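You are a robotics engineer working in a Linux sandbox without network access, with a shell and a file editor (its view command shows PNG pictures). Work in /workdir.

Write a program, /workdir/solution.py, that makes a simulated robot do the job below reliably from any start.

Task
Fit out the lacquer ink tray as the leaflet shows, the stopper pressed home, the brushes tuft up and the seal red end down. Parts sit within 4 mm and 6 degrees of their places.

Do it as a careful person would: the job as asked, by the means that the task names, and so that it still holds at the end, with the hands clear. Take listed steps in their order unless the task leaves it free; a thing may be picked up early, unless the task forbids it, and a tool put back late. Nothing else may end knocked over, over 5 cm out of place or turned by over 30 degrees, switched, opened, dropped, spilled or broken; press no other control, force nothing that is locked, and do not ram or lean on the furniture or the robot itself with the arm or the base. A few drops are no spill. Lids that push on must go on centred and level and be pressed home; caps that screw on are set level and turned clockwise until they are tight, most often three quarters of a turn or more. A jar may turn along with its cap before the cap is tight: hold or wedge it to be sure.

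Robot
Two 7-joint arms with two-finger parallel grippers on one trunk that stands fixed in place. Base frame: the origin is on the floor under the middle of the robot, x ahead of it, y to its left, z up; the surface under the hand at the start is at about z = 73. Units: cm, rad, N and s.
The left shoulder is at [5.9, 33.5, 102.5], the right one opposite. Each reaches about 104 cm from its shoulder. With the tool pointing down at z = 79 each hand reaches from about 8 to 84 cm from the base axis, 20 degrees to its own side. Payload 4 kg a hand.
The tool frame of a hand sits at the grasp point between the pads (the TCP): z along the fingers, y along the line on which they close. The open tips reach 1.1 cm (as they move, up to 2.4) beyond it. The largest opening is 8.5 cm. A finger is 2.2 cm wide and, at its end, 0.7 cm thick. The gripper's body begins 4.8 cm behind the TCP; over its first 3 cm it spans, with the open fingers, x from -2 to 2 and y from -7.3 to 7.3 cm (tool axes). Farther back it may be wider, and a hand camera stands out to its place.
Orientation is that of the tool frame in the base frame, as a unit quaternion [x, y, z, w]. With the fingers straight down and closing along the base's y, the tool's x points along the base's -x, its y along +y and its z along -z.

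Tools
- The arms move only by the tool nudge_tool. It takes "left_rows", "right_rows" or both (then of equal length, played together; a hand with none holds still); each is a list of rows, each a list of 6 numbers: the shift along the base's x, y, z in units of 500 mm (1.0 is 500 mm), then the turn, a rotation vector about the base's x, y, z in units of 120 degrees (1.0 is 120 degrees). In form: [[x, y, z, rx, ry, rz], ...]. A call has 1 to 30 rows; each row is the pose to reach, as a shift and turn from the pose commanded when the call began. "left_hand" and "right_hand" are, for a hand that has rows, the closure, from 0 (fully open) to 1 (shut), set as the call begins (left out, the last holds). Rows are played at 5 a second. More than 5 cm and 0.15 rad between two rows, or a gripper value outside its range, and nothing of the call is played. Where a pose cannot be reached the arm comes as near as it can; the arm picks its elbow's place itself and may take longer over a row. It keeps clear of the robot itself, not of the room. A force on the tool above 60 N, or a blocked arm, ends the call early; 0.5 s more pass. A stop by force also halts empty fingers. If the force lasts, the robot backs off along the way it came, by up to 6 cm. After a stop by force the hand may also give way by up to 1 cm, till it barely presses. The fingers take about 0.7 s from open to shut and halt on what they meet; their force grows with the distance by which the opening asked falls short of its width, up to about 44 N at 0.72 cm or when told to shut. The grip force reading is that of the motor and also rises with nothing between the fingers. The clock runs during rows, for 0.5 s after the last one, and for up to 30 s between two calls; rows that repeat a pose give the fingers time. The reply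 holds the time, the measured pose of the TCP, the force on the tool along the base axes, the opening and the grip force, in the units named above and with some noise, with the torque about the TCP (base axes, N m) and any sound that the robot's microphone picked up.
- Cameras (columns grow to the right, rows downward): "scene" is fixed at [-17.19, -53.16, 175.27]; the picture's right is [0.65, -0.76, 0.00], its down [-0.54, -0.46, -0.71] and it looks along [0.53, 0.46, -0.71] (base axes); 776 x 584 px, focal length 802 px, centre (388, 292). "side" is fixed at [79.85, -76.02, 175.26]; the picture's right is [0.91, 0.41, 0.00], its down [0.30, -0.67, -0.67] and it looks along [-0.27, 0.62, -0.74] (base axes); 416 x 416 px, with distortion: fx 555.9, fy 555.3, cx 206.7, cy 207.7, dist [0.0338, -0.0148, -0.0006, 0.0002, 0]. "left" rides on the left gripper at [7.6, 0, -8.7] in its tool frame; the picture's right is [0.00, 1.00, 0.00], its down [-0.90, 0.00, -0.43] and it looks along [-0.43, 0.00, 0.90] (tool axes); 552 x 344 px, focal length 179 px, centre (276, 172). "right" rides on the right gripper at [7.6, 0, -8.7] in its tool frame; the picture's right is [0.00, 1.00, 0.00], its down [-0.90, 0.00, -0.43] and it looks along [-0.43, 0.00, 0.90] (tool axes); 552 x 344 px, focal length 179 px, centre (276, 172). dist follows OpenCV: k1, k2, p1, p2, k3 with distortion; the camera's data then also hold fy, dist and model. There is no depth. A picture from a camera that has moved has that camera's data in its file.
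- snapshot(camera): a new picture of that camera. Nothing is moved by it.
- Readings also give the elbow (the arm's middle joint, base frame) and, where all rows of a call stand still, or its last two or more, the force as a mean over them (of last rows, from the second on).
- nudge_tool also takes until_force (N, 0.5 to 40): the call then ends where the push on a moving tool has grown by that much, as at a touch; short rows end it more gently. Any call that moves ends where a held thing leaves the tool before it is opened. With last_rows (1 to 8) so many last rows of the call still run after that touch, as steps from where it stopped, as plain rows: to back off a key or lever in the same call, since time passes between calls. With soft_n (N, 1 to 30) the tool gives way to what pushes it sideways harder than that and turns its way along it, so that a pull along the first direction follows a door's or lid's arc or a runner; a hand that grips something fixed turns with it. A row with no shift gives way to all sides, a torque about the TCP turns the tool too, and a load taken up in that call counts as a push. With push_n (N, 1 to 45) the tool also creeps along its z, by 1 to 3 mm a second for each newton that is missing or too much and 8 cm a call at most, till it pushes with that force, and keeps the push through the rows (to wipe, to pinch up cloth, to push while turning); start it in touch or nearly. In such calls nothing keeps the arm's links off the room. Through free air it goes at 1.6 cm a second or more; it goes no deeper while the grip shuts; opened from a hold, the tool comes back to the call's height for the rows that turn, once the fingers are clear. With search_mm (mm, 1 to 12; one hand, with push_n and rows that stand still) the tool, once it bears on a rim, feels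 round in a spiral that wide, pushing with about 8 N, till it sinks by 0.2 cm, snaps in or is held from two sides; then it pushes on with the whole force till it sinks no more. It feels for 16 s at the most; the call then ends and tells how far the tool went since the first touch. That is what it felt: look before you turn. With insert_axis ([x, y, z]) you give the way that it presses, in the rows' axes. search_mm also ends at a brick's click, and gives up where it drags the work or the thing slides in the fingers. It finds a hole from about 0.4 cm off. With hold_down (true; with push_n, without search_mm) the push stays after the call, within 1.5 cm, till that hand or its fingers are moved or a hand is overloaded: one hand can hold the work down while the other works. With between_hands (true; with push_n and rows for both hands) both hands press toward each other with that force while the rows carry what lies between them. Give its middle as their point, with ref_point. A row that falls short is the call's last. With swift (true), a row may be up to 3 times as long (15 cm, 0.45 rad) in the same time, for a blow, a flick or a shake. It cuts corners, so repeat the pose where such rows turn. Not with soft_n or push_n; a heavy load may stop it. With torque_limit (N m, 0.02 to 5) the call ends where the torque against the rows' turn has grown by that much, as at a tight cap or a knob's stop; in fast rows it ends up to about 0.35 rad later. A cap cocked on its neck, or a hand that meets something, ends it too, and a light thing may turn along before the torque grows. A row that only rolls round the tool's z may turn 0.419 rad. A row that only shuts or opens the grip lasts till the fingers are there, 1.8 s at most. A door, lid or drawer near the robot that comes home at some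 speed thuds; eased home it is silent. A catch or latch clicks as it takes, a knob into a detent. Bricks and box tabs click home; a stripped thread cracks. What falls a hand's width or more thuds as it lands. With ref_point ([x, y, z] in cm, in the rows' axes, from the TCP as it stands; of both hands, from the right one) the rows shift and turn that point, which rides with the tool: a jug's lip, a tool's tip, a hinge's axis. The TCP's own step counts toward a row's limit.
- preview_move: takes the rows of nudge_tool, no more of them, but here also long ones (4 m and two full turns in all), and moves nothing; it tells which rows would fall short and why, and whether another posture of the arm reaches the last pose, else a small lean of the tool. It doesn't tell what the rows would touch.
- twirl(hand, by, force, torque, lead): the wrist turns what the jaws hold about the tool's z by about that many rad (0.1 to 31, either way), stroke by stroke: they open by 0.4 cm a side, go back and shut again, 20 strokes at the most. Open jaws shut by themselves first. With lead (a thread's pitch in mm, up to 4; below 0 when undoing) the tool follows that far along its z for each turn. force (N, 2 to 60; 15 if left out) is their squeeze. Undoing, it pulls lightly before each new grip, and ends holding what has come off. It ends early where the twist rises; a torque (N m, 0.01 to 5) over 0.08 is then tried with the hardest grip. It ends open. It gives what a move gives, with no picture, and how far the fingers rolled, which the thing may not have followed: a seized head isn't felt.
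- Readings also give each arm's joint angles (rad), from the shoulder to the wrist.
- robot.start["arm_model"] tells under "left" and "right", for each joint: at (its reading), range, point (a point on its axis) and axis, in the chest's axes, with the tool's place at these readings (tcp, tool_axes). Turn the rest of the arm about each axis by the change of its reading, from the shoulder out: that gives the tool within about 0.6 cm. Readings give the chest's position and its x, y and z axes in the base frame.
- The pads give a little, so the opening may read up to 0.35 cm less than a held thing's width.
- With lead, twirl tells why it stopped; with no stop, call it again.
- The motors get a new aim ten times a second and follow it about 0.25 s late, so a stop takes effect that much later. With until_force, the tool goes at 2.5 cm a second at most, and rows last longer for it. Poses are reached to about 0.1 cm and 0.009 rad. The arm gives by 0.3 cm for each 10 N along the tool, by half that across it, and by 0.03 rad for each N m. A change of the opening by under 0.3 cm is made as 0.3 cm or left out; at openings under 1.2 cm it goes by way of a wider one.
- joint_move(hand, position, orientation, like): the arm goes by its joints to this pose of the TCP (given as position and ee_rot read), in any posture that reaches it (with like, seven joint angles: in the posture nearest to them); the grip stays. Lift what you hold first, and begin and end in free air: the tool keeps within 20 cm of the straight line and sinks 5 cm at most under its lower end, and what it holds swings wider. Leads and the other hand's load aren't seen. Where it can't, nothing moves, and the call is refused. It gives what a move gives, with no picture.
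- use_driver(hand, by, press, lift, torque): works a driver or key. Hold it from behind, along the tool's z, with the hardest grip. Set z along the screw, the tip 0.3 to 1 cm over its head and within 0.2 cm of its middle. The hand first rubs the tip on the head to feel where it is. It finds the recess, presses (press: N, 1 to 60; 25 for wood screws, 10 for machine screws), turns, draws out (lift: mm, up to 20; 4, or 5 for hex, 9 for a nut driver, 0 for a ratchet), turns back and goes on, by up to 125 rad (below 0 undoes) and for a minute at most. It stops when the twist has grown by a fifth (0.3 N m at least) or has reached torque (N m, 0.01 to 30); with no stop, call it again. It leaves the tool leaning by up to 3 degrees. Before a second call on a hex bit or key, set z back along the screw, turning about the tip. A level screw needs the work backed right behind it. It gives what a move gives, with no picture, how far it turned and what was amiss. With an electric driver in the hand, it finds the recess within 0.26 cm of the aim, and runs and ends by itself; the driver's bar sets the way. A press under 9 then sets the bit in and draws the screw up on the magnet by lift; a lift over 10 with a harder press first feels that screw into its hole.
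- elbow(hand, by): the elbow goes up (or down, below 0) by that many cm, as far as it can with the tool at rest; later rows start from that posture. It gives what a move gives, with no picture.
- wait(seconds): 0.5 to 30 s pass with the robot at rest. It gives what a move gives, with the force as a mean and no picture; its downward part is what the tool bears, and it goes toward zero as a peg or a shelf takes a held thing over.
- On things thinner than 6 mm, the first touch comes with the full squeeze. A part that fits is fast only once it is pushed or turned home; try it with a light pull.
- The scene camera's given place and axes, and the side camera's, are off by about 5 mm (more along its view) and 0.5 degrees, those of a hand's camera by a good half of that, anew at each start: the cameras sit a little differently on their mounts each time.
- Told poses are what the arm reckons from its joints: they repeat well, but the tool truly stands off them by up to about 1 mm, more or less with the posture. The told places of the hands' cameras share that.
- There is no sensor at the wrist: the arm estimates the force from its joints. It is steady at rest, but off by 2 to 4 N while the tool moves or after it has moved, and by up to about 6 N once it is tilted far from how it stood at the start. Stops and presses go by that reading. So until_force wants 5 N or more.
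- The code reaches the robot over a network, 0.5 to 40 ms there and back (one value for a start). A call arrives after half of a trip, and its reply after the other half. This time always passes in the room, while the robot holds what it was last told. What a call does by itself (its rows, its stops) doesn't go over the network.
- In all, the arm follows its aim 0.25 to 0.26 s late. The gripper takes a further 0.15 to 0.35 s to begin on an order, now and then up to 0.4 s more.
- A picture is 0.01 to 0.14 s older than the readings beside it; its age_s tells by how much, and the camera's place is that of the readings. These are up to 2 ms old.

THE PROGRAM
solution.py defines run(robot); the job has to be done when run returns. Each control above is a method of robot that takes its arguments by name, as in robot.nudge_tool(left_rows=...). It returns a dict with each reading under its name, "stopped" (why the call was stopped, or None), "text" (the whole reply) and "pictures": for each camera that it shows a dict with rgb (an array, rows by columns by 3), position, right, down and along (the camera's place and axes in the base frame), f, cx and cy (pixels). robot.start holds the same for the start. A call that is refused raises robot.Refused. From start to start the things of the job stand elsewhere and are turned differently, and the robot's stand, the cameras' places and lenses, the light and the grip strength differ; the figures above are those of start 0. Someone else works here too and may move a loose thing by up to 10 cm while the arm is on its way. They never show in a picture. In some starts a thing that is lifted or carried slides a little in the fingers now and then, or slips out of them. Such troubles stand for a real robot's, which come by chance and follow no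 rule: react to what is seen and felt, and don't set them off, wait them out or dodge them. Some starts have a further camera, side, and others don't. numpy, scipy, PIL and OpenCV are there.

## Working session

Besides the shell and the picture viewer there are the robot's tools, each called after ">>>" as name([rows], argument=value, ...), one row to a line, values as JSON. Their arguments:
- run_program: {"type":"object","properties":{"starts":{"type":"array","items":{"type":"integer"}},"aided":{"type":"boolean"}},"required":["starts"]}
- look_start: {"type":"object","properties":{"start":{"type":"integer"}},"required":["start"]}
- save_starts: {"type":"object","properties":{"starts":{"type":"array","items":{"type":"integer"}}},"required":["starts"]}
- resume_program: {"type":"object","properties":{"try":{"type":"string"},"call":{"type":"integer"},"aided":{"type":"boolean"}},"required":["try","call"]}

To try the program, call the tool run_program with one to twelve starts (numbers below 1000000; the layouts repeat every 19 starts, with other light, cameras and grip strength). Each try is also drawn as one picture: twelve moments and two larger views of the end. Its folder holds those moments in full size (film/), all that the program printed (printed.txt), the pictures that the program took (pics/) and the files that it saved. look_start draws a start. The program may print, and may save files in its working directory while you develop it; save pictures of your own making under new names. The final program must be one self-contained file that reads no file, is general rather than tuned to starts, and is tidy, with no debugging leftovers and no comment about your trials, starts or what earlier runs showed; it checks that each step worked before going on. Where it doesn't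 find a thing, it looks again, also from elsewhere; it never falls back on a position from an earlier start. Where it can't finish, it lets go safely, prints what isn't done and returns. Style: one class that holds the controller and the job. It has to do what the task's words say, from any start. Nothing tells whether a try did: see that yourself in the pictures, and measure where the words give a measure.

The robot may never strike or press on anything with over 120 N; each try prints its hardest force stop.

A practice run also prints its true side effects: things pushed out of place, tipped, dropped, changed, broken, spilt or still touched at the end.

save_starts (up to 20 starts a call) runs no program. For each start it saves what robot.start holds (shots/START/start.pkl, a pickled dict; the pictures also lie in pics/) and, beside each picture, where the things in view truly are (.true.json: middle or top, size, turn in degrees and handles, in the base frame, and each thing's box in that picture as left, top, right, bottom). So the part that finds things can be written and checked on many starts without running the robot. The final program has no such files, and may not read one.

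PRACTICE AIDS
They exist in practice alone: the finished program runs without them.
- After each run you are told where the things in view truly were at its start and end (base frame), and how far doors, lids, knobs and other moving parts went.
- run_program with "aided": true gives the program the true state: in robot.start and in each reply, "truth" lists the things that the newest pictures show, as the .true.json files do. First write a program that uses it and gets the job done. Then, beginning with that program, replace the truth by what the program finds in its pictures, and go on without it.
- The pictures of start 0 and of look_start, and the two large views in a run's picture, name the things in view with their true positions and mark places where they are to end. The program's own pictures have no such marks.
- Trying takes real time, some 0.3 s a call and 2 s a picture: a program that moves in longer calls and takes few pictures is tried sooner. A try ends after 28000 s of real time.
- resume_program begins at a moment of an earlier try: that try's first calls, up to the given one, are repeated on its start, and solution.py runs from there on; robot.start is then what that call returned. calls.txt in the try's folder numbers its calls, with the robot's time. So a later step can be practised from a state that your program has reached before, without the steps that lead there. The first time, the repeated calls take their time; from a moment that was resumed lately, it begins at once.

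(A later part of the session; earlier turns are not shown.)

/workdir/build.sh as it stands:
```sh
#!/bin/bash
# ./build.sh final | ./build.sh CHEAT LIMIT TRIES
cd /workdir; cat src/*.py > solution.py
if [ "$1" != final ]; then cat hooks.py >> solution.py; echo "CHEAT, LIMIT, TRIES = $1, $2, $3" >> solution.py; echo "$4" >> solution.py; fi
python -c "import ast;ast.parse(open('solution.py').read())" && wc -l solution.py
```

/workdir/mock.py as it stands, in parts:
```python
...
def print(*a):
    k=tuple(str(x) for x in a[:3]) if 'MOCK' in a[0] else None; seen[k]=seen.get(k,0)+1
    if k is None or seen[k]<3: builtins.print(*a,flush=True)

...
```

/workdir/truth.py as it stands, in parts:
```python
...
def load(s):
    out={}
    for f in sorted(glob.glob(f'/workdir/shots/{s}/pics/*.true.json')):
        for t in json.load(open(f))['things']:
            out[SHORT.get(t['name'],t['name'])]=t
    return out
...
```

```bash
cd /workdir && ls runs | sed 's/_start.*//' | sort | uniq -c | tail -12; cat hooks.py | head -120; cat replay.py | head -60
```

```text
      8 019
      6 020
      6 021
      4 022
      1 023
      6 024
     10 025
      1 026
      6 027
      2 028
      1 029
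      7 030


# ======================================================================= development only
import pickle, sys, time, traceback
np.set_printoptions(precision=2, suppress=True, linewidth=250)
_NAME = {'purple inkstone': 'inkstone', 'ink stick rest': 'rest', 'vermilion ink stick': 'ink stick', 'copper water dropper': 'dropper',
         'seal paste pot': 'pot', 'blue porcelain lid': 'lid', 'walnut brush stand': 'stand', 'bamboo writing brush': 'bamboo brush',
         'black writing brush': 'black brush', 'red writing brush': 'red brush', 'green stone seal': 'seal', 'brass stopper': 'stopper',
         'lacquer ink tray': 'tray'}
_Q = []
_quality = quality
def quality(totals, trust=0.0):
    _Q.append(_quality(totals, trust)); return _Q[-1]
class TimeUp(Exception): pass
DROPS, RESUME = [], None
class DevJob(InkTrayJob):
    def __init__(s, robot):
        s.logf = open('log.txt', 'w'); s.fuse = None; s.rng = np.random.default_rng(int(abs(robot.start['left_position'][0] * 1000))); s.states = []; s.truth = {}; s.events = []; s.name = ''; s.verbose = False; s.given_up = set()
        class Tap:
            def __getattr__(_, k): return getattr(robot, k)
            def snapshot(_, camera): s.snap = robot.snapshot(camera=camera); return s.snap
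        if RESUME:
            Tap.start = {**robot.start, 'pictures': {h: robot.snapshot(camera=h)['pictures'][h] for h in SIDE}}
        super().__init__(Tap())
    def survey(s):
        if not RESUME: return super().survey()
        import base64; st = pickle.loads(base64.b64decode(RESUME))
        s.poses, s.done, s.cameras, s.board_colours, s.hand = st['poses'], set(st['done']), st['cameras'], st['colours'], st['hand']
        s.since = dict.fromkeys(s.poses, 0); s.missing = st['more']['missing']; s.lay_board(st['board']); STEPS[:] = st['steps']; s.look()
    def hindrance(s, n):
        r = super().hindrance(n); s.ev('aside', r); return r
    def shove(s, n, *a):
        s.ev('shove', n); s.verbose = True
        try: super().shove(n, *a)
        finally: s.verbose = False
    def p(s, *a): print('%5.0f' % s.reading['t'], *a, file=s.logf, flush=True)
    def ev(s, *a): s.p('!!', *a); s.events.append('%.0f ' % s.reading['t'] + ' '.join(map(str, a)))
    def q(s): r = np.array(_Q); _Q.clear(); return r
    def err(s, n):
        t = s.truth.get(n)
        if t is None or n not in s.poses: return ''
        part, pose = s.parts[n], s.poses[n]; per = 360 / len(part.symmetries)
        dy = (np.degrees(np.arctan2(pose[1, 0], pose[0, 0])) - t['yaw'] + per / 2) % per - per / 2 if per > 20 else 0
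        return 'err %s yaw %.1f tilt %.1f/%d' % (carry(pose, part.middle) - t['centre'], dy, np.degrees(np.arccos(np.clip(pose[2, 2], -1, 1))), t['tilt'])
    def command(s, control, **k):
        if s.reading['t'] > LIMIT: raise TimeUp
        try: super().command(control, **k)
        finally:
            r, h = s.reading, s.hand; sound = [x for x in r if 'sound' in x or 'heard' in x]
            if r['stopped'] or sound or s.verbose or k.get('until_force', 9.0) != 9.0 or control != 'nudge_tool':
                s.p('    ', control[:5], h[0], {a: b for a, b in k.items() if a in ('until_force', 'push_n')}, np.array(r[h + '_position']), 'F', r[h + '_force'], 'T', r[h + '_ft_torque'], 'gap', r[h + '_finger_gap'], r[h + '_finger_force'],
                    (r['stopped'] or '').split('): ')[-1][:45], [(x, r[x]) for x in sound])
                if sound and 'snap' not in str(r[sound[0]]): s.ev('sound', r[sound[0]])
            extra = [l for l in r['text'].split('\n') if l and l.split(':')[0] not in r and not l.startswith('stopped')]
            if extra: s.p('     text', ' | '.join(extra)[:200])
    def look(s, hand=None):
        v = super().look(hand); hand = v.hand
        for t in s.snap.get('truth') or []: s.truth[_NAME.get(t['name'], t['name'])] = t
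        s.states.append(dict(tag=sys._getframe(1).f_code.co_name, name=s.name, hand=hand, tool=v.tool, gap=v.gap, number=v.number, t=s.reading['t'],
                             poses=dict(s.poses), since=dict(s.since), done=list(s.done), more=dict(missing=set(s.missing), staged=set(s.staged)), cameras=dict(s.cameras), board=s.board, colours=dict(s.board_colours),
                             held=s.held, plumb=s.plumb, hold=s.hold, grasp=s.grasp, width=s.width, truth=dict(s.truth), joints=s.reading[hand + '_joint angles'],
                             lens={k: x for k, x in s.snap['pictures'][hand].items() if k != 'rgb'}))
        s.p('  look', v.number, s.states[-1]['tag'], hand[0]); _Q.clear()
        return v
    def travel(s, goal, gap=None):
        super().travel(goal, gap); d = difference(s.tool(), goal); a, c = postures(s.hand, goal)
        s.p('    travel', s.hand[0], goal[:3, 3], goal[:3, 2], 'miss', d[:3], np.round(d[3:] * 1000), 'q', np.array(s.reading[s.hand + '_joint angles']), a[4:], 'c %.1f' % c)
    def sweep_to(s, goal, gap=None):
        t = s.reading['t']; r = super().sweep_to(goal, gap)
        if not r: s.ev('no sweep', s.name, 'held' * bool(s.held), 'moved' * (t != s.reading['t'])); s.p('    from', s.tool()[:3, 3], s.tool()[:3, 2], s.reading[s.hand + '_joint angles'], 'to', goal[:3, 3], goal[:3, 2])
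        return r
    def trim(s, goal, slack):
        s.trims = [difference(s.tool(), goal)]; super().trim(goal, slack)
        s.p('    trim %.2f' % slack, len(s.trims) - 1, ' '.join('%d' % x for x in np.round(s.trims[-1] * [100, 100, 100, 1000, 1000, 1000])))
    def correct_camera(s, views):
        c = s.cameras[s.hand]; super().correct_camera(views); s.p('cal', s.hand, difference(np.eye(4), inverse(c) @ s.cameras[s.hand]) * [1, 1, 1, 57, 57, 57], s.err('tray'))
    def find(s, n, views, area, count=10):
        pose, fit = super().find(n, views, area, count)
        if count < 10: _Q.clear(); quality(fit); return pose, fit
        old = s.poses.get(n); s.poses[n] = pose; s.p('find', n, len(views), 'q %.2f m %.0f' % (quality(fit), merit(fit)), s.err(n)); _Q.clear()
        if old is None: del s.poses[n]
        else: s.poses[n] = old
        return pose, fit
    def track(s, n):
        r = super().track(n); s.p('  track', n, r, s.q(), s.err(n)); return r
    def search(s, n, k): s.ev('search', n, k); super().search(n, k)
    def pass_over(s, n):
        s.ev('pass', n); s.verbose = True
        try: super().pass_over(n)
        finally: s.verbose = False
    def set_down(s, places): s.ev('set down', s.held); super().set_down(places)
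    def resolve(s, n, trust=0.0):
        r = super().resolve(n, trust); s.p('  resolve', n, r, s.err(n)); t = s.truth.get(n); part = s.parts[n]
        if t and t['tilt'] < 45 and part.twins:
            c = [s.poses[n] @ w for w in (np.eye(4), *part.twins)]
            k = int(np.argmin([min(np.linalg.norm(difference(p @ y, turn('z', t['yaw']))[3:]) for y in part.symmetries) for p in c]))
            if np.linalg.norm(difference(c[0], c[k])[3:]) > 0.08: s.ev('twin wrong', n, bool(r), round(np.degrees(np.linalg.norm(difference(c[0], c[k])[3:]))))
        return r
    def play(s, poses, gap=None, **o):
        if s.held and s.fuse is not None and 'until_force' not in o and gap is None:
            if s.fuse < len(poses):
                k, n = s.fuse, s.held; s.fuse = None; DROPS.remove(n)
                if k: super().play(poses[:k])
                s.ev('DROP', n, s.tool()[:3, 3]); s.held = None; s.missing.add(n)
                super().play((list(poses[k:]) + [poses[-1]] * 3)[:3], s.width + 2.0)
                raise RuntimeError('dropped on purpose')
            s.fuse -= len(poses)
        return super().play(poses, gap, **o)
    def release(s, gap): s.fuse = None; super().release(gap)
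    def take(s, n, plan):
        s.fuse = int(s.rng.integers(7, 22)) if n in DROPS else None
        s.p('take', n, plan.hand, 'cost %.1f' % plan.cost, 'lean %.0f' % angle(plan.tool[:3, 2], np.array([0, 0, -1.])), 'gap', plan.gap, 'skew' * int(plan.skew[1, 1] < 1), 'grasp', plan.grasp[:3, 3], plan.grasp[:3, 2], s.err(n))
        super().take(n, plan); s.p('  held', s.gap(), s.reading[s.hand + '_finger_force'], s.reading[s.hand + '_force'])
    def sight_load(s, view, touched=False):
        g = s.grasp; super().sight_load(view, touched); pads = shift(z=fingertip(s.width) - .8); d = difference(pads, s.hold @ inverse(g) @ pads)
        s.p('  load', s.q(), d[:3], np.degrees(d[3:]), s.err(s.held))
        if not np.allclose(s.grasp, g, atol=0.003): s.ev('slid', s.held, d[:3], np.round(np.degrees(d[4]), 1))
    def sight_seat(s, n, view):
        old = s.seat(n)
        try: seat = super().sight_seat(n, view)
from dev import *
class Run:
    def __init__(s,name):
        s.name=name; s.dir='/workdir/runs/'+name; s.S=pickle.load(open(s.dir+'/states.pkl','rb'))
        s.files=[f for f in sorted(glob.glob(s.dir+'/pics/*.png'),key=lambda f:int(os.path.basename(f).split('_')[0])) if not os.path.basename(f).startswith('000')]
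        s.blind=len(s.files)!=len(s.S); s.cache={}
        s.survey=[st['number'] for k,st in enumerate(s.S[:-1]) if k<24 and (st['tag'] in('overlook','survey') and not st['name'] or st['tag']=='correct_camera' and s.S[k+1]['tag']!='correct_camera')]
    def rgb(s,k): return cv2.imread(s.files[k])[...,::-1]
    def view(s,k,cameras=None):
        st=s.S[k]
        if k not in s.cache:
            rgb=s.rgb(k); v=view_of(dict(st['lens'],rgb=rgb)); v.rgb=rgb; v.hand,v.gap,v.tool,v.number=st['hand'],st['gap'],st['tool'],k; s.cache[k]=v
            if len(s.cache)>40: del s.cache[next(x for x in s.cache if x not in s.survey)]
        v=s.cache[k]; v.pose=v.tool@(cameras or s.S[-1]['cameras'])[v.hand]; return v
    def job(s,k,cls=None):
        """The job as it stood just after look k."""
        st=s.S[k]; j=(cls or InkTrayJob).__new__(cls or InkTrayJob); j.parts=KIT; j.cameras=dict(st['cameras']); j.board_colours=dict(st['colours'])
        j.poses,j.since,j.done,j.missing=dict(st['poses']),dict(st['since']),set(st['done']),set(); j.staged=set(); j.count=k+1; j.handicaps=dict.fromkeys(SIDE,0.0)
        j.hand,j.held,j.hold,j.grasp,j.width=st['hand'],st['held'],st['hold'],st['grasp'],st['width']
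        j.reading={}; j.plumb=st.get('plumb')
        for h in SIDE:
            last=[x for x in s.S[:k+1] if x['hand']==h][-1]
            j.reading.update({h+'_position':last['tool'][:3,3],h+'_ee_rot':Rotation.from_matrix(last['tool'][:3,:3]).as_quat(),h+'_finger_gap':last['gap'],h+'_joint angles':last['joints']})
        j.lay_board(st['board']); j.survey_views=[s.view(x) for x in s.survey if x<=k and not s.blind]
        j.views=[s.view(x) for x in [x for x in range(k+1) if not s.S[x]['held'] and not s.blind][-10:]]
        for a,b in st.get('more',{}).items(): setattr(j,a,b)
        return j
    def index(s,name=None,tag=None): return [k for k,st in enumerate(s.S) if name in (None,st['name']) and tag in (None,st['tag'])]
KIT=kit()
def err(pose,n,t):
    if t is None: return ''
    part=KIT[n]; per=360/len(part.symmetries)
    dy=(np.degrees(np.arctan2(pose[1,0],pose[0,0]))-t['yaw']+per/2)%per-per/2 if per>20 else 0
    return '%s y%.1f t%.1f/%d'%(carry(pose,part.middle)-t['centre'],dy,np.degrees(np.arccos(np.clip(pose[2,2],-1,1))),t['tilt'])
def sheet(ims,out='/workdir/v/a.png',cols=4,labels=None): mont(ims,out,cols=cols,scale=1,labels=labels)
def runs(pat): return [Run(os.path.basename(d)) for d in sorted(glob.glob('/workdir/runs/'+pat))]
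def crop(v,c,r,size=200,items=(),gain=.75):
    p,d=project(v,np.array([c],float)); p=p[0]; h=max(r*179/d[0],10); f=size/2/h
    M=np.array([[f,0,size/2-p[0]*f],[0,f,size/2-p[1]*f]])
    im=cv2.warpAffine(np.ascontiguousarray(v.rgb[...,::-1]),M,(size,size),flags=cv2.INTER_CUBIC); im=(255*(im/255.)**gain).astype(np.uint8)
    for (model,pose),col in zip(items,[(0,255,0),(255,0,255),(255,255,0),(0,0,255)]*9):
        q=project(v,carry(pose,model.edges.points[outline(model,pose,v.pose[:3,3])]))[0]@M[:,:2].T+M[:,2]
        for x in q[(abs(q)<5000).all(1)]: cv2.circle(im,(int(round(x[0])),int(round(x[1]))),1,col,-1)
    return im
def fixed_twin(pose,n,t):
    c=[pose@w for w in (np.eye(4),*KIT[n].twins)]
    return min(c,key=lambda p:np.linalg.norm(difference(p,turn('z',t['yaw']))[3:]))
def rectify(v,pose,xs,ys,z,s=24):
    g=np.stack(np.meshgrid(np.arange(*xs,1/s),np.arange(ys[1],ys[0],-1/s),[z]),-1)[:,:,0]
    return sample(np.ascontiguousarray(v.rgb[...,::-1]),project(v,g,pose)[0],cv2.INTER_CUBIC)
def truepose(n,t,az=90):
    p=turn('z',t['yaw']+az)@turn('x',t['tilt'] if t['tilt']>2 else 0)@turn('z',-az)
    return shift(*(np.array(t['centre'])-carry(p,KIT[n].middle)))@p
def surveyed(r,upto):
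    k=r.survey[-1]; j=r.job(k); P=r.S[k+1]['poses']; T=r.S[k+1]['truth']; j.poses={'tray':P['tray']}; j.cameras=r.S[k+1]['cameras']; j.lay_board(P['tray'])
    for n in list(KIT)[1:list(KIT).index(upto)]: j.poses[n]=P[n]; j.since[n]=0
    return j,T
```

```bash
cd /workdir && cat > t_bias.py <<'E'
from replay import *
import sys
EXP={'short divider':('tray',2.5,2.4),'long divider':('tray',0,2.4),'inkstone':('tray',-3.25,-.8),'rest':('tray',-3.25,5.6),'ink stick':('tray',-3.25,5.6),'pot':('tray',5.75,5.6),'lid':('tray',5.75,5.6),'dropper':('tray',5.75,-.8),'stopper':('tray',5.75,-.8),'stand':('tray',0,-6.5),'bamboo brush':('tray',6.3,-6.5),'black brush':('tray',2.1,-6.5),'red brush':('tray',-2.1,-6.5),'seal':('tray',-6.3,-6.5)}
A={n:[] for n in EXP}; B=[]
def off(T,n):
    t=T['tray']; a=np.radians(t['yaw']+90); R=np.array([[np.cos(a),-np.sin(a)],[np.sin(a),np.cos(a)]])
    return R.T@(np.array(T[n]['centre'][:2])-t['centre'][:2])-EXP[n][1:]
for d in sorted(glob.glob('/workdir/runs/0[123]*/states.pkl')):
    if int(d.split('/')[-2][:3])<17: continue
    try: S=pickle.load(open(d,'rb'))
    except Exception: continue
    T=S[-1]['truth']
    if not T or len(S[-1]['done'])<13: continue
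    for n in EXP: A[n].append(off(T,n))
    k=[s for s in S if s['name']=='lid' and 'dropper' in s['done']]
    if k: B.append(np.r_[off(k[0]['truth'],'dropper'),off(T,'dropper'),off(T,'stopper'),(T['dropper']['yaw']-T['tray']['yaw'])])
for n,a in A.items():
    a=np.array(a); print('%-14s n=%d mean %s sd %s max %.2f'%(n,len(a),a.mean(0).round(2),a.std(0).round(2),np.hypot(*a.T).max()))
B=np.array(B); print(B.mean(0).round(2),B.std(0).round(2)); print(abs(B).max(0))
E
./py t_bias.py; grep -h -i -A6 dropper start0/pics/*.json | head -5; ls shots/0/pics; python - <<'E'
import json
for t in json.load(open('/workdir/shots/0/pics/000_scene.true.json')) if isinstance(json.load(open('/workdir/shots/0/pics/000_scene.true.json')),list) else json.load(open('/workdir/shots/0/pics/000_scene.true.json')).get('things',[]):
    if 'drop' in t['name'] or 'tray' in t['name'] or 'stopper' in t['name']: print(t)
E
```

```text
short divider  n=42 mean [ 0.03 -0.  ] sd [0.05 0.05] max 0.14
long divider   n=42 mean [0.03 0.01] sd [0.06 0.05] max 0.14
inkstone       n=42 mean [ 0.07 -0.01] sd [0.07 0.08] max 0.21
rest           n=42 mean [ 0.04 -0.01] sd [0.08 0.06] max 0.27
ink stick      n=42 mean [ 0.05 -0.  ] sd [0.09 0.07] max 0.27
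pot            n=42 mean [ 0.02 -0.01] sd [0.08 0.07] max 0.18
lid            n=42 mean [ 0.01 -0.02] sd [0.09 0.08] max 0.25
dropper        n=42 mean [-0.03 -0.13] sd [0.07 0.12] max 0.40
stopper        n=42 mean [0.24 1.37] sd [2.76 7.74] max 48.11
stand          n=42 mean [-0.03  0.02] sd [0.11 0.07] max 0.22
bamboo brush   n=42 mean [-0.03  0.04] sd [0.12 0.09] max 0.32
black brush    n=42 mean [-0.95 -0.63] sd [5.73 4.26] max 46.82
red brush      n=42 mean [-1.07 -1.88] sd [4.02 7.09] max 37.71
seal           n=42 mean [-0.04  0.02] sd [0.13 0.09] max 0.32
[-0.02 -0.09 -0.03 -0.13  0.24  1.37  0.31] [0.06 0.07 0.07 0.12 2.76 7.74 0.91]
[ 0.15  0.3   0.15  0.4  16.75 45.1   3.  ]
000_left.json
000_left.png
000_left.true.json
000_right.json
000_right.png
000_right.true.json
000_scene.json
000_scene.png
000_scene.true.json
000_side.json
000_side.png
000_side.true.json
{'name': 'copper water dropper', 'centre': [60.9, 38.8, 75.6], 'size': [5.2, 5.0, 3.5], 'yaw': 118.0, 'tilt': 0, 'foot_top_z': [73.9, 77.4], 'box': [277, 205, 305, 229]}
{'name': 'brass stopper', 'centre': [69.3, 38.1, 74.6], 'size': [1.5, 1.5, 2.4], 'yaw': 3.0, 'tilt': 94, 'foot_top_z': [73.7, 75.6], 'box': [318, 194, 328, 204]}
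{'name': 'lacquer ink tray', 'centre': [51.0, 7.0, 74.9], 'size': [18.6, 19.0, 2.0], 'yaw': -90.0, 'tilt': 0, 'foot_top_z': [73.9, 75.9], 'box': [303, 268, 460, 392]}
```

```bash
cd /workdir && ./build.sh final && wc -l solution.py && grep -c -i "pickle\|DevJob\|truth" solution.py; cp solution.py final_031.py
```

```text
2106 solution.py
2106 solution.py
0
```

>>> run_program(starts=[138,139,140,141,142,143])

```text
start 138: the program ran to its end; ended at 759 s after 425 calls; force stops 0; side effects: none; picture: runs/031_start138/film.png
truly, at the start (base frame, cm): short divider middle [77.4, 25.6, 74.4], turned -1.0 degrees; long divider middle [74.0, 2.0, 74.6], turned -90.0 degrees; purple inkstone middle [55.9, 19.9, 75.1], turned -75.0 degrees; ink stick rest middle [47.3, 31.5, 75.1], turned -137.0 degrees; vermilion ink stick middle [57.6, 32.6, 74.6], turned 160.0 degrees; copper water dropper middle [65.8, 29.4, 75.6], turned 71.0 degrees; seal paste pot middle [58.8, -31.6, 75.0], turned 147.0 degrees; blue porcelain lid middle [61.2, -18.0, 75.2], turned -138.0 degrees; walnut brush stand middle [56.5, -10.7, 75.7], turned -90.0 degrees; bamboo writing brush middle [70.0, -15.0, 83.8], turned -90.0 degrees; black writing brush middle [70.0, -21.0, 83.0], turned -90.0 degrees; red writing brush middle [70.0, -27.0, 82.1], turned -90.0 degrees; green stone seal middle [73.8, -29.5, 77.0], turned 112.0 degrees; brass stopper middle [69.7, 1.9, 74.6], turned -47.0 degrees; lacquer ink tray middle [56.0, 2.0, 74.9], turned -90.0 degrees; ink kit board middle [60.0, 2.0, 75.0], turned -90.0 degrees
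truly, at the end (base frame, cm): short divider middle [58.6, 4.5, 75.2], turned -90.0 degrees; long divider middle [56.1, 4.4, 75.2], turned 0.0 degrees; purple inkstone middle [52.8, 1.2, 75.7], turned -90.0 degrees; ink stick rest middle [52.8, 7.6, 75.7], turned 89.0 degrees; vermilion ink stick middle [52.8, 7.6, 77.1], turned -90.0 degrees; copper water dropper middle [61.8, 1.1, 76.2], turned -90.0 degrees; seal paste pot middle [61.7, 7.6, 75.7], turned -170.0 degrees; blue porcelain lid middle [61.7, 7.6, 77.7], turned -123.0 degrees; walnut brush stand middle [55.9, -4.4, 76.3], turned -90.0 degrees; bamboo writing brush middle [62.2, -4.3, 84.9], turned -75.0 degrees; black writing brush middle [58.0, -4.3, 84.1], turned -59.0 degrees; red writing brush middle [53.8, -4.3, 83.2], turned 105.0 degrees; green stone seal middle [49.6, -4.4, 78.5], turned -180.0 degrees; brass stopper middle [61.8, 1.2, 78.4], turned -155.0 degrees; striped cloth middle [61.5, 51.3, 75.7], its own corners [[71.4, 56.1, 74.8], [74.6, 51.6, 74.4], [52.5, 39.5, 73.0], [51.9, 56.4, 73.0]], 29% lying open
The ink tray is fitted out.

start 139: the program ran to its end; ended at 855 s after 496 calls; force stops 0; side effects: none; picture: runs/031_start139/film.png
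truly, at the start (base frame, cm): short divider middle [65.0, 2.0, 74.6], turned -90.0 degrees; long divider middle [69.0, 2.0, 74.6], turned -90.0 degrees; purple inkstone middle [47.5, 18.5, 75.1], turned -90.0 degrees; ink stick rest middle [45.6, 32.7, 75.1], turned 23.0 degrees; vermilion ink stick middle [60.5, 15.3, 75.0], turned -69.0 degrees; copper water dropper middle [58.3, 33.6, 75.6], turned -124.0 degrees; seal paste pot middle [40.6, -24.7, 75.1], turned 81.0 degrees; blue porcelain lid middle [51.5, -28.8, 75.2], turned -99.0 degrees; walnut brush stand middle [52.0, -12.1, 75.7], turned -100.0 degrees; bamboo writing brush middle [65.0, -15.0, 83.8], turned -90.0 degrees; black writing brush middle [65.0, -21.0, 83.0], turned -90.0 degrees; red writing brush middle [65.0, -27.0, 82.1], turned -90.0 degrees; green stone seal middle [71.6, -32.2, 76.1], turned 136.0 degrees; brass stopper middle [62.5, 22.8, 74.6], turned -34.0 degrees; lacquer ink tray middle [51.0, 2.0, 74.9], turned -90.0 degrees; ink kit board middle [55.0, 2.0, 75.0], turned -90.0 degrees
truly, at the end (base frame, cm): short divider middle [53.2, 4.4, 75.2], turned -90.0 degrees; long divider middle [50.7, 4.4, 75.2], turned 0.0 degrees; purple inkstone middle [47.4, 1.1, 75.7], turned -90.0 degrees; ink stick rest middle [47.5, 7.5, 75.7], turned -90.0 degrees; vermilion ink stick middle [60.4, 15.3, 74.9], turned -69.0 degrees; copper water dropper middle [56.3, 0.8, 76.2], turned -161.0 degrees; seal paste pot middle [56.2, 7.9, 75.7], turned 117.0 degrees; blue porcelain lid middle [56.2, 8.0, 77.7], turned -78.0 degrees; walnut brush stand middle [52.0, -12.1, 75.7], turned -100.0 degrees; bamboo writing brush middle [65.0, -15.0, 83.8], turned -90.0 degrees; black writing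 brush middle [65.0, -21.0, 83.0], turned -90.0 degrees; red writing brush middle [65.0, -27.0, 82.1], turned -90.0 degrees; green stone seal middle [71.6, -32.2, 76.1], turned 136.0 degrees; brass stopper middle [56.4, 0.9, 78.4], turned 179.0 degrees; striped cloth middle [56.5, 51.3, 75.7], its own corners [[66.4, 56.1, 74.8], [69.6, 51.6, 74.4], [47.5, 39.5, 73.0], [46.9, 56.4, 73.0]], 29% lying open
Stopped (stopper: it does not take the push).
Not done: stopper, ink stick, stand, bamboo brush, black brush, red brush, seal

start 140: the program ran to its end; ended at 871 s after 468 calls; force stops 0; side effects: none; picture: runs/031_start140/film.png
truly, at the start (base frame, cm): short divider middle [66.5, -29.4, 74.6], turned -4.0 degrees; long divider middle [79.0, -8.0, 74.6], turned -90.0 degrees; purple inkstone middle [52.8, 9.5, 75.1], turned -75.0 degrees; ink stick rest middle [51.0, 21.5, 75.1], turned 39.0 degrees; vermilion ink stick middle [73.7, 8.2, 75.2], turned -23.0 degrees; copper water dropper middle [65.1, 6.3, 75.6], turned 156.0 degrees; seal paste pot middle [68.1, -39.9, 75.1], turned 107.0 degrees; blue porcelain lid middle [50.6, -40.2, 75.2], turned 140.0 degrees; walnut brush stand middle [60.0, -23.0, 75.7], turned -90.0 degrees; bamboo writing brush middle [75.0, -25.0, 83.8], turned -90.0 degrees; black writing brush middle [75.0, -31.0, 83.0], turned -90.0 degrees; red writing brush middle [75.0, -37.0, 82.1], turned -90.0 degrees; green stone seal middle [56.7, -34.1, 77.0], turned 12.0 degrees; brass stopper middle [62.8, 15.8, 74.6], turned -62.0 degrees; lacquer ink tray middle [61.0, -8.0, 74.9], turned -90.0 degrees; ink kit board middle [65.0, -8.0, 75.0], turned -90.0 degrees
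truly, at the end (base frame, cm): short divider middle [63.6, -5.7, 75.2], turned 90.0 degrees; long divider middle [61.0, -5.7, 75.2], turned 0.0 degrees; purple inkstone middle [57.9, -9.0, 75.7], turned -90.0 degrees; ink stick rest middle [57.9, -2.5, 75.7], turned 91.0 degrees; vermilion ink stick middle [57.8, -2.5, 77.1], turned -89.0 degrees; copper water dropper middle [66.8, -8.7, 76.2], turned -90.0 degrees; seal paste pot middle [66.9, -2.6, 75.7], turned -178.0 degrees; blue porcelain lid middle [66.9, -2.7, 77.7], turned 173.0 degrees; walnut brush stand middle [61.0, -14.5, 76.3], turned -90.0 degrees; bamboo writing brush middle [67.3, -14.5, 84.9], turned -90.0 degrees; black writing brush middle [63.0, -14.4, 84.1], turned -75.0 degrees; red writing brush middle [58.8, -14.5, 83.2], turned -105.0 degrees; green stone seal middle [54.7, -14.5, 78.5], turned 0.0 degrees; brass stopper middle [66.8, -8.6, 78.4], turned 83.0 degrees; striped cloth middle [66.5, 41.3, 75.7], its own corners [[76.4, 46.1, 74.8], [79.6, 41.6, 74.4], [57.5, 29.5, 73.0], [56.9, 46.4, 73.0]], 29% lying open; cloth box middle [60.0, 76.5, 75.5], turned -90.0 degrees
The ink tray is fitted out.

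start 141: the program ran to its end; ended at 948 s after 506 calls; force stops 0; side effects: none; picture: runs/031_start141/film.png
truly, at the start (base frame, cm): short divider middle [75.0, -8.0, 74.6], turned -90.0 degrees; long divider middle [79.0, -8.0, 74.6], turned -90.0 degrees; purple inkstone middle [57.5, 8.5, 75.1], turned -90.0 degrees; ink stick rest middle [53.8, 20.2, 75.1], turned -68.0 degrees; vermilion ink stick middle [76.7, 13.2, 75.0], turned 121.0 degrees; copper water dropper middle [71.5, 22.0, 75.6], turned 77.0 degrees; seal paste pot middle [66.4, -41.3, 75.1], turned 78.0 degrees; blue porcelain lid middle [54.8, -29.8, 75.2], turned -156.0 degrees; walnut brush stand middle [60.0, -23.0, 75.7], turned -90.0 degrees; bamboo writing brush middle [75.0, -25.0, 83.8], turned -90.0 degrees; black writing brush middle [75.0, -31.0, 83.0], turned -90.0 degrees; red writing brush middle [75.0, -37.0, 82.1], turned -90.0 degrees; green stone seal middle [51.3, -39.4, 77.0], turned -55.0 degrees; brass stopper middle [72.8, 5.6, 74.6], turned 58.0 degrees; lacquer ink tray middle [61.0, -8.0, 74.9], turned -90.0 degrees; ink kit board middle [65.0, -8.0, 75.0], turned -90.0 degrees
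truly, at the end (base frame, cm): short divider middle [63.5, -5.6, 75.2], turned -90.0 degrees; long divider middle [61.0, -5.6, 75.2], turned 0.0 degrees; purple inkstone middle [57.8, -8.9, 75.7], turned -90.0 degrees; ink stick rest middle [57.8, -2.4, 75.7], turned -90.0 degrees; vermilion ink stick middle [57.8, -2.3, 77.1], turned -90.0 degrees; copper water dropper middle [66.7, -9.0, 76.2], turned -90.0 degrees; seal paste pot middle [66.8, -2.4, 75.7], turned 122.0 degrees; blue porcelain lid middle [66.8, -2.4, 77.7], turned -141.0 degrees; walnut brush stand middle [60.9, -14.6, 76.3], turned -90.0 degrees; bamboo writing brush middle [67.2, -14.7, 84.9], turned -75.0 degrees; black writing brush middle [63.0, -14.6, 84.1], turned -75.0 degrees; red writing brush middle [58.8, -14.7, 83.2], turned -90.0 degrees; green stone seal middle [54.6, -14.6, 78.5], turned -92.0 degrees; brass stopper middle [66.7, -8.9, 78.4], turned 37.0 degrees; striped cloth middle [66.5, 41.3, 75.7], its own corners [[76.4, 46.1, 74.8], [79.6, 41.6, 74.4], [57.5, 29.5, 73.0], [56.9, 46.4, 73.0]], 29% lying open; cloth box middle [60.0, 76.5, 75.5], turned -90.0 degrees
The ink tray is fitted out.

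start 142: the program ran to its end; ended at 966 s after 549 calls; force stops 0; side effects: none; picture: runs/031_start142/film.png
truly, at the start (base frame, cm): short divider middle [65.0, -3.0, 74.6], turned -90.0 degrees; long divider middle [69.0, -3.0, 74.6], turned -90.0 degrees; purple inkstone middle [40.0, 13.2, 75.1], turned -174.0 degrees; ink stick rest middle [41.4, 26.9, 75.1], turned -169.0 degrees; vermilion ink stick middle [52.7, 13.3, 74.6], turned 23.0 degrees; copper water dropper middle [58.0, 26.0, 75.6], turned -173.0 degrees; seal paste pot middle [70.7, -35.3, 75.1], turned 42.0 degrees; blue porcelain lid middle [55.3, -33.9, 75.2], turned 26.0 degrees; walnut brush stand middle [47.0, -21.1, 75.7], turned 64.0 degrees; bamboo writing brush middle [65.0, -20.0, 83.8], turned -90.0 degrees; black writing brush middle [65.0, -26.0, 83.0], turned -90.0 degrees; red writing brush middle [65.0, -32.0, 82.1], turned -90.0 degrees; green stone seal middle [48.9, -33.5, 77.0], turned -9.0 degrees; brass stopper middle [50.0, 23.6, 74.6], turned -26.0 degrees; lacquer ink tray middle [51.0, -3.0, 74.9], turned -90.0 degrees; ink kit board middle [55.0, -3.0, 75.0], turned -90.0 degrees
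truly, at the end (base frame, cm): short divider middle [53.5, -0.7, 75.2], turned -90.0 degrees; long divider middle [51.1, -0.6, 75.2], turned 0.0 degrees; purple inkstone middle [47.8, -3.8, 75.7], turned -90.0 degrees; ink stick rest middle [47.8, 2.5, 75.7], turned 90.0 degrees; vermilion ink stick middle [47.7, 2.5, 77.1], turned -90.0 degrees; copper water dropper middle [56.9, -4.3, 76.2], turned -90.0 degrees; seal paste pot middle [56.9, 2.5, 75.7], turned 86.0 degrees; blue porcelain lid middle [57.0, 2.5, 77.7], turned 57.0 degrees; walnut brush stand middle [51.0, -9.4, 76.3], turned -90.0 degrees; bamboo writing brush middle [57.3, -9.5, 84.9], turned -90.0 degrees; black writing brush middle [53.1, -9.4, 84.1], turned -75.0 degrees; red writing brush middle [48.9, -9.4, 83.2], turned 90.0 degrees; green stone seal middle [44.7, -9.4, 78.5], turned 180.0 degrees; brass stopper middle [56.9, -4.1, 78.4], turned 102.0 degrees; striped cloth middle [56.5, 46.3, 75.7], its own corners [[66.4, 51.1, 74.8], [69.6, 46.6, 74.4], [47.5, 34.5, 73.0], [46.9, 51.4, 73.0]], 29% lying open; cloth box middle [50.0, 81.5, 75.5], turned -90.0 degrees
The ink tray is fitted out.

start 143: the program ran to its end; ended at 801 s after 433 calls; force stops 0; side effects: none; picture: runs/031_start143/film.png
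truly, at the start (base frame, cm): short divider middle [58.2, 6.5, 74.6], turned 91.0 degrees; long divider middle [64.0, 2.0, 74.6], turned -90.0 degrees; purple inkstone middle [38.1, 16.3, 75.1], turned -85.0 degrees; ink stick rest middle [43.0, 32.8, 75.1], turned 26.0 degrees; vermilion ink stick middle [52.6, 28.2, 74.6], turned -40.0 degrees; copper water dropper middle [33.3, 30.2, 75.5], turned 6.0 degrees; seal paste pot middle [35.2, -28.6, 75.1], turned -178.0 degrees; blue porcelain lid middle [50.8, -32.5, 74.8], turned 87.0 degrees; walnut brush stand middle [45.0, -13.0, 75.7], turned -90.0 degrees; bamboo writing brush middle [60.0, -15.0, 83.8], turned -90.0 degrees; black writing brush middle [60.0, -21.0, 83.0], turned -90.0 degrees; red writing brush middle [60.0, -27.0, 82.1], turned -90.0 degrees; green stone seal middle [57.6, -23.9, 77.0], turned 4.0 degrees; brass stopper middle [30.3, 23.4, 73.7], turned -122.0 degrees; lacquer ink tray middle [46.0, 2.0, 74.9], turned -90.0 degrees; ink kit board middle [50.0, 2.0, 75.0], turned -90.0 degrees
truly, at the end (base frame, cm): short divider middle [48.6, 4.4, 75.2], turned 90.0 degrees; long divider middle [46.0, 4.4, 75.2], turned 0.0 degrees; purple inkstone middle [42.8, 1.2, 75.7], turned -89.0 degrees; ink stick rest middle [42.8, 7.6, 75.7], turned -90.0 degrees; vermilion ink stick middle [42.7, 7.7, 77.1], turned -91.0 degrees; copper water dropper middle [51.6, 0.9, 76.2], turned -90.0 degrees; seal paste pot middle [51.8, 7.6, 75.7], turned 2.0 degrees; blue porcelain lid middle [51.8, 7.6, 77.7], turned -172.0 degrees; walnut brush stand middle [46.0, -4.5, 76.3], turned -90.0 degrees; bamboo writing brush middle [52.4, -4.5, 84.9], turned -74.0 degrees; black writing brush middle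 [48.1, -4.5, 84.1], turned -60.0 degrees; red writing brush middle [43.9, -4.6, 83.2], turned 75.0 degrees; green stone seal middle [39.7, -4.6, 78.5], turned -180.0 degrees; brass stopper middle [51.6, 1.0, 78.4], turned 47.0 degrees; striped cloth middle [51.5, 51.3, 75.7], its own corners [[61.4, 56.1, 74.8], [64.6, 51.6, 74.5], [42.5, 39.5, 73.0], [41.9, 56.4, 73.0]], 29% lying open
The ink tray is fitted out.
```

```bash
cd /workdir; wc -l runs/031_start139/calls.txt; sed -n '250,256p' runs/031_start139/calls.txt | cut -c1-400; ls runs/031_start139; ls runs/031_start139/pics | wc -l; cat pics.py
```

```text
496 runs/031_start139/calls.txt
250 456.6 s nudge_tool
251 457.7 s nudge_tool
252 458.8 s nudge_tool
253 460.0 s nudge_tool
254 461.1 s nudge_tool
255 462.2 s nudge_tool
256 463.3 s nudge_tool
calls.txt
film
film.png
pics
printed.txt
solution.py
218
# pics.py RUN FROM TO: contact sheet of the hand pictures between two times
import cv2,numpy as np,glob,os,sys
d='/workdir/runs/'+sys.argv[1]+'/'; a,b=map(float,sys.argv[2:4])
fs=[f for f in sorted(glob.glob(d+'pics/*.png'),key=lambda f:int(os.path.basename(f).split('_')[0])) if not os.path.basename(f).startswith('000')]
T=[l.split()[:2] for l in open(d+'calls.txt') if 'snapshot' in l]; ims=[]
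for k,(f,t) in enumerate(zip(fs,T)):
    if a<=float(t[1])<=b:
        im=cv2.resize(cv2.imread(f),(388,242)); cv2.putText(im,'#%d c%s %ss'%(k,*t),(5,20),0,.6,(0,255,0),2); ims.append(im)
ims=ims[:16]; ims+=[ims[0]*0]*(-len(ims)%4)
cv2.imwrite('/workdir/v/a.png',np.vstack([np.hstack(ims[k:k+4]) for k in range(0,len(ims),4)]))
```

View /workdir/runs/031_start139/film.png

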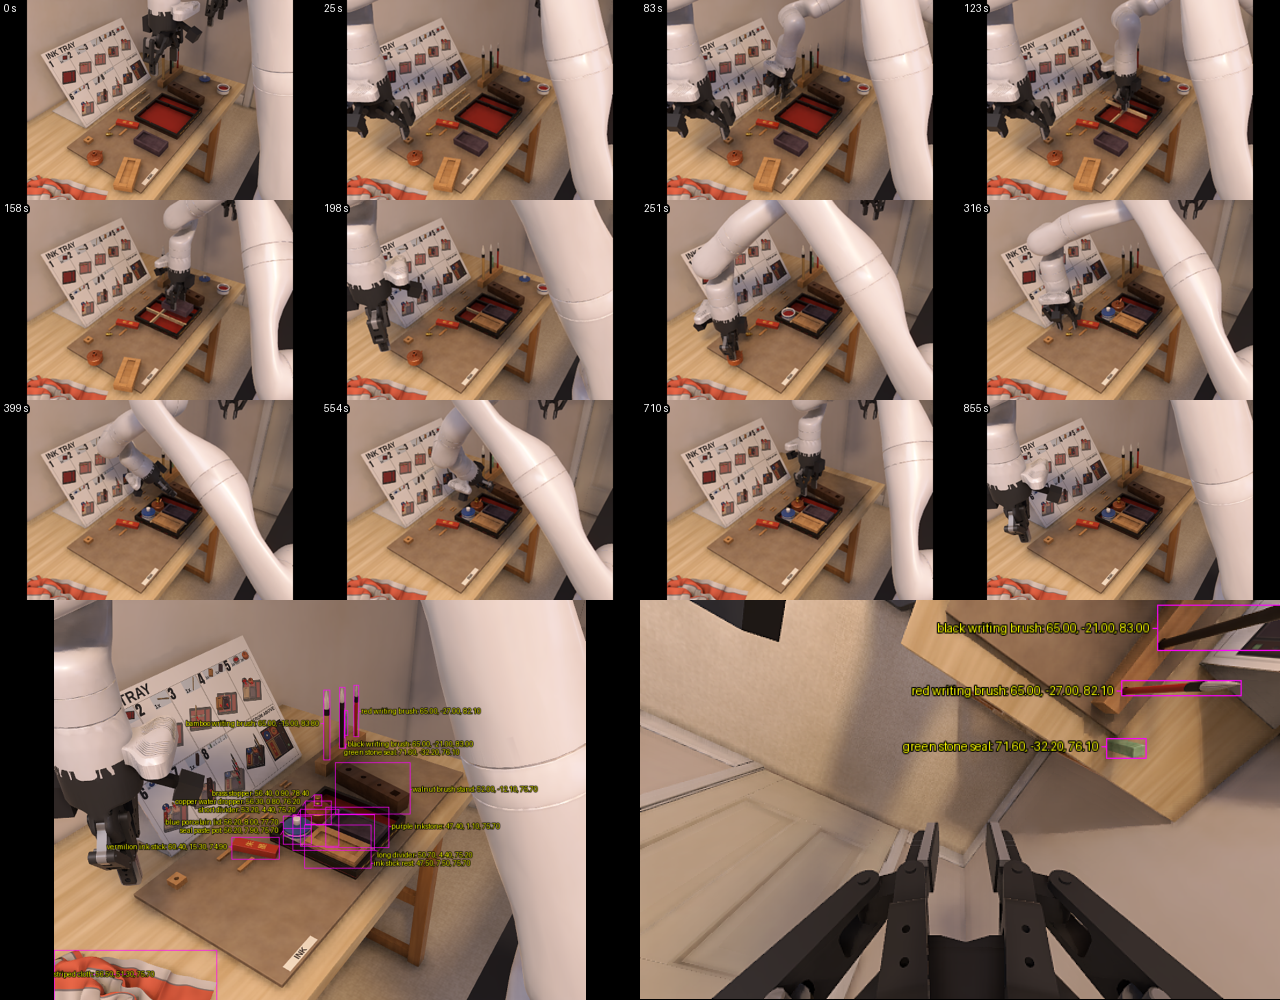

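```bash
cd /workdir && python pics.py 031_start139 310 520; awk '$2>330 && $2<520 && ($4!="nudge_tool")' runs/031_start139/calls.txt | tr '\n' ';' | cut -c1-900; sed -n 120,200p hooks.py | cut -c1-260
```

```text
180 338.9 s snapshot;188 357.7 s snapshot;194 366.3 s snapshot;196 370.9 s snapshot;202 382.1 s snapshot;204 383.8 s snapshot;210 390.1 s snapshot;213 398.7 s snapshot;233 429.2 s snapshot;237 438.5 s snapshot;265 482.4 s snapshot;268 487.9 s snapshot;270 491.4 s snapshot;277 501.9 s snapshot;279 504.0 s snapshot;283 508.0 s snapshot;291 516.7 s snapshot;
        try: seat = super().sight_seat(n, view)
        finally: q = s.q()
        d = difference(old, seat); s.p('  seat', q, d[:3], np.degrees(d[3:]), s.err(s.parts[n].host)); return seat
    def glide(s, goal, pace=1.5, **k):
        r = super().glide(goal, pace, **k)
        if sys._getframe(1).f_code.co_name == 'trim': s.trims.append(difference(s.tool(), goal))
        if s.held and 'until_force' in k and sys._getframe(1).f_code.co_name == 'insert':
            h = (s.poses[s.held] - s.seat(s.held))[:3, 3]; s.p('  sunk to', h); s.probes += 1
        return r
    def insert(s, n):
        s.probes = 0
        try: return super().insert(n)
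        finally:
            if s.probes > 1: s.ev('probes', n, s.probes)
    def press(s, n):
        s.verbose = True
        try: super().press(n)
        finally: s.verbose = False
    def seated(s, n, view):
        r = super().seated(n, view); s.p('  seated', n, r, s.q(), 'misfit %.2f' % s.misfit(n, s.poses[n], s.seat(n)), s.err(n))
        if not r: s.ev('unseated', n)
        return r
    def attempt(s, n):
        s.p('=== attempt', n); s.tries += 1
        if s.tries > TRIES: raise StopIteration
        try: return super().attempt(n)
        except RuntimeError as e: s.ev('FAIL', n, str(e)[:60]); raise
    def fit(s, n):
        s.name = n; s.tries = 0
        if n in s.given_up: return
        try: super().fit(n)
        except (RuntimeError, StopIteration): s.ev('GAVE UP', n); s.given_up.add(n)
def run(robot):
    job = DevJob(robot)
    try: job.run()
    except TimeUp: job.ev('TIME UP')
    except Exception: job.ev(traceback.format_exc()[-500:])
    finally:
        pickle.dump(job.states, open('states.pkl', 'wb')); open('events.txt', 'w').write('\n'.join(job.events) + '\n'); print(len(job.events), 'events, t', job.reading['t'], 'cpu', round(time.process_time()), 'MB', __import__('resource').getrusage(0).ru_maxrss
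```

View /workdir/v/a.png

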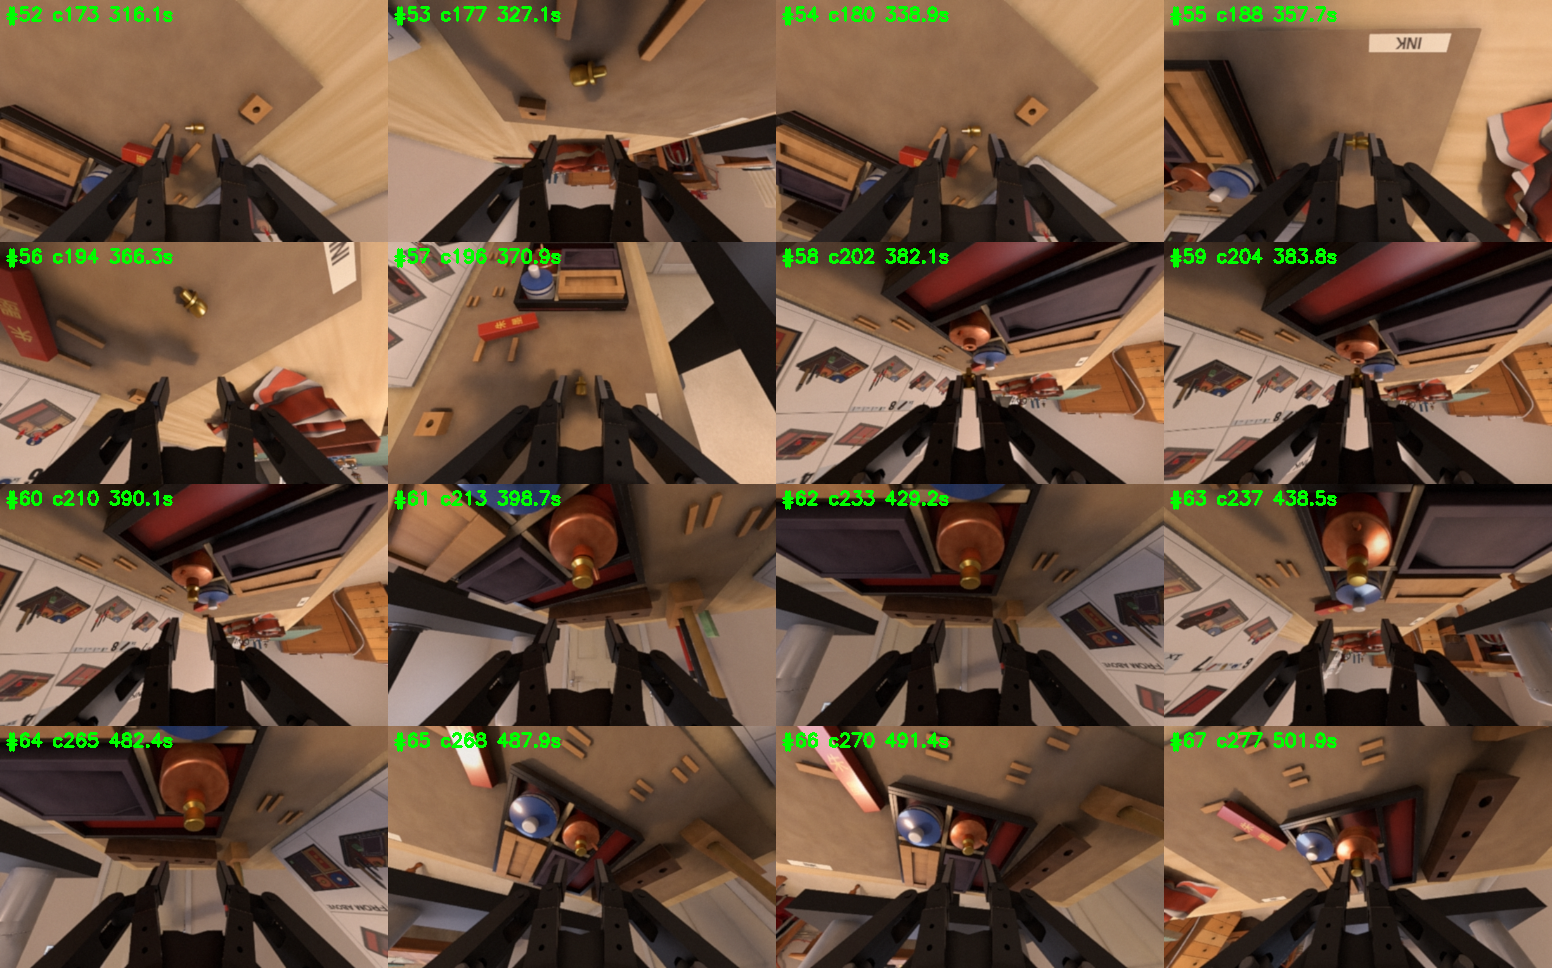

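```bash
cd /workdir && ./build.sh False 520 8
```

```text
2266 solution.py
```

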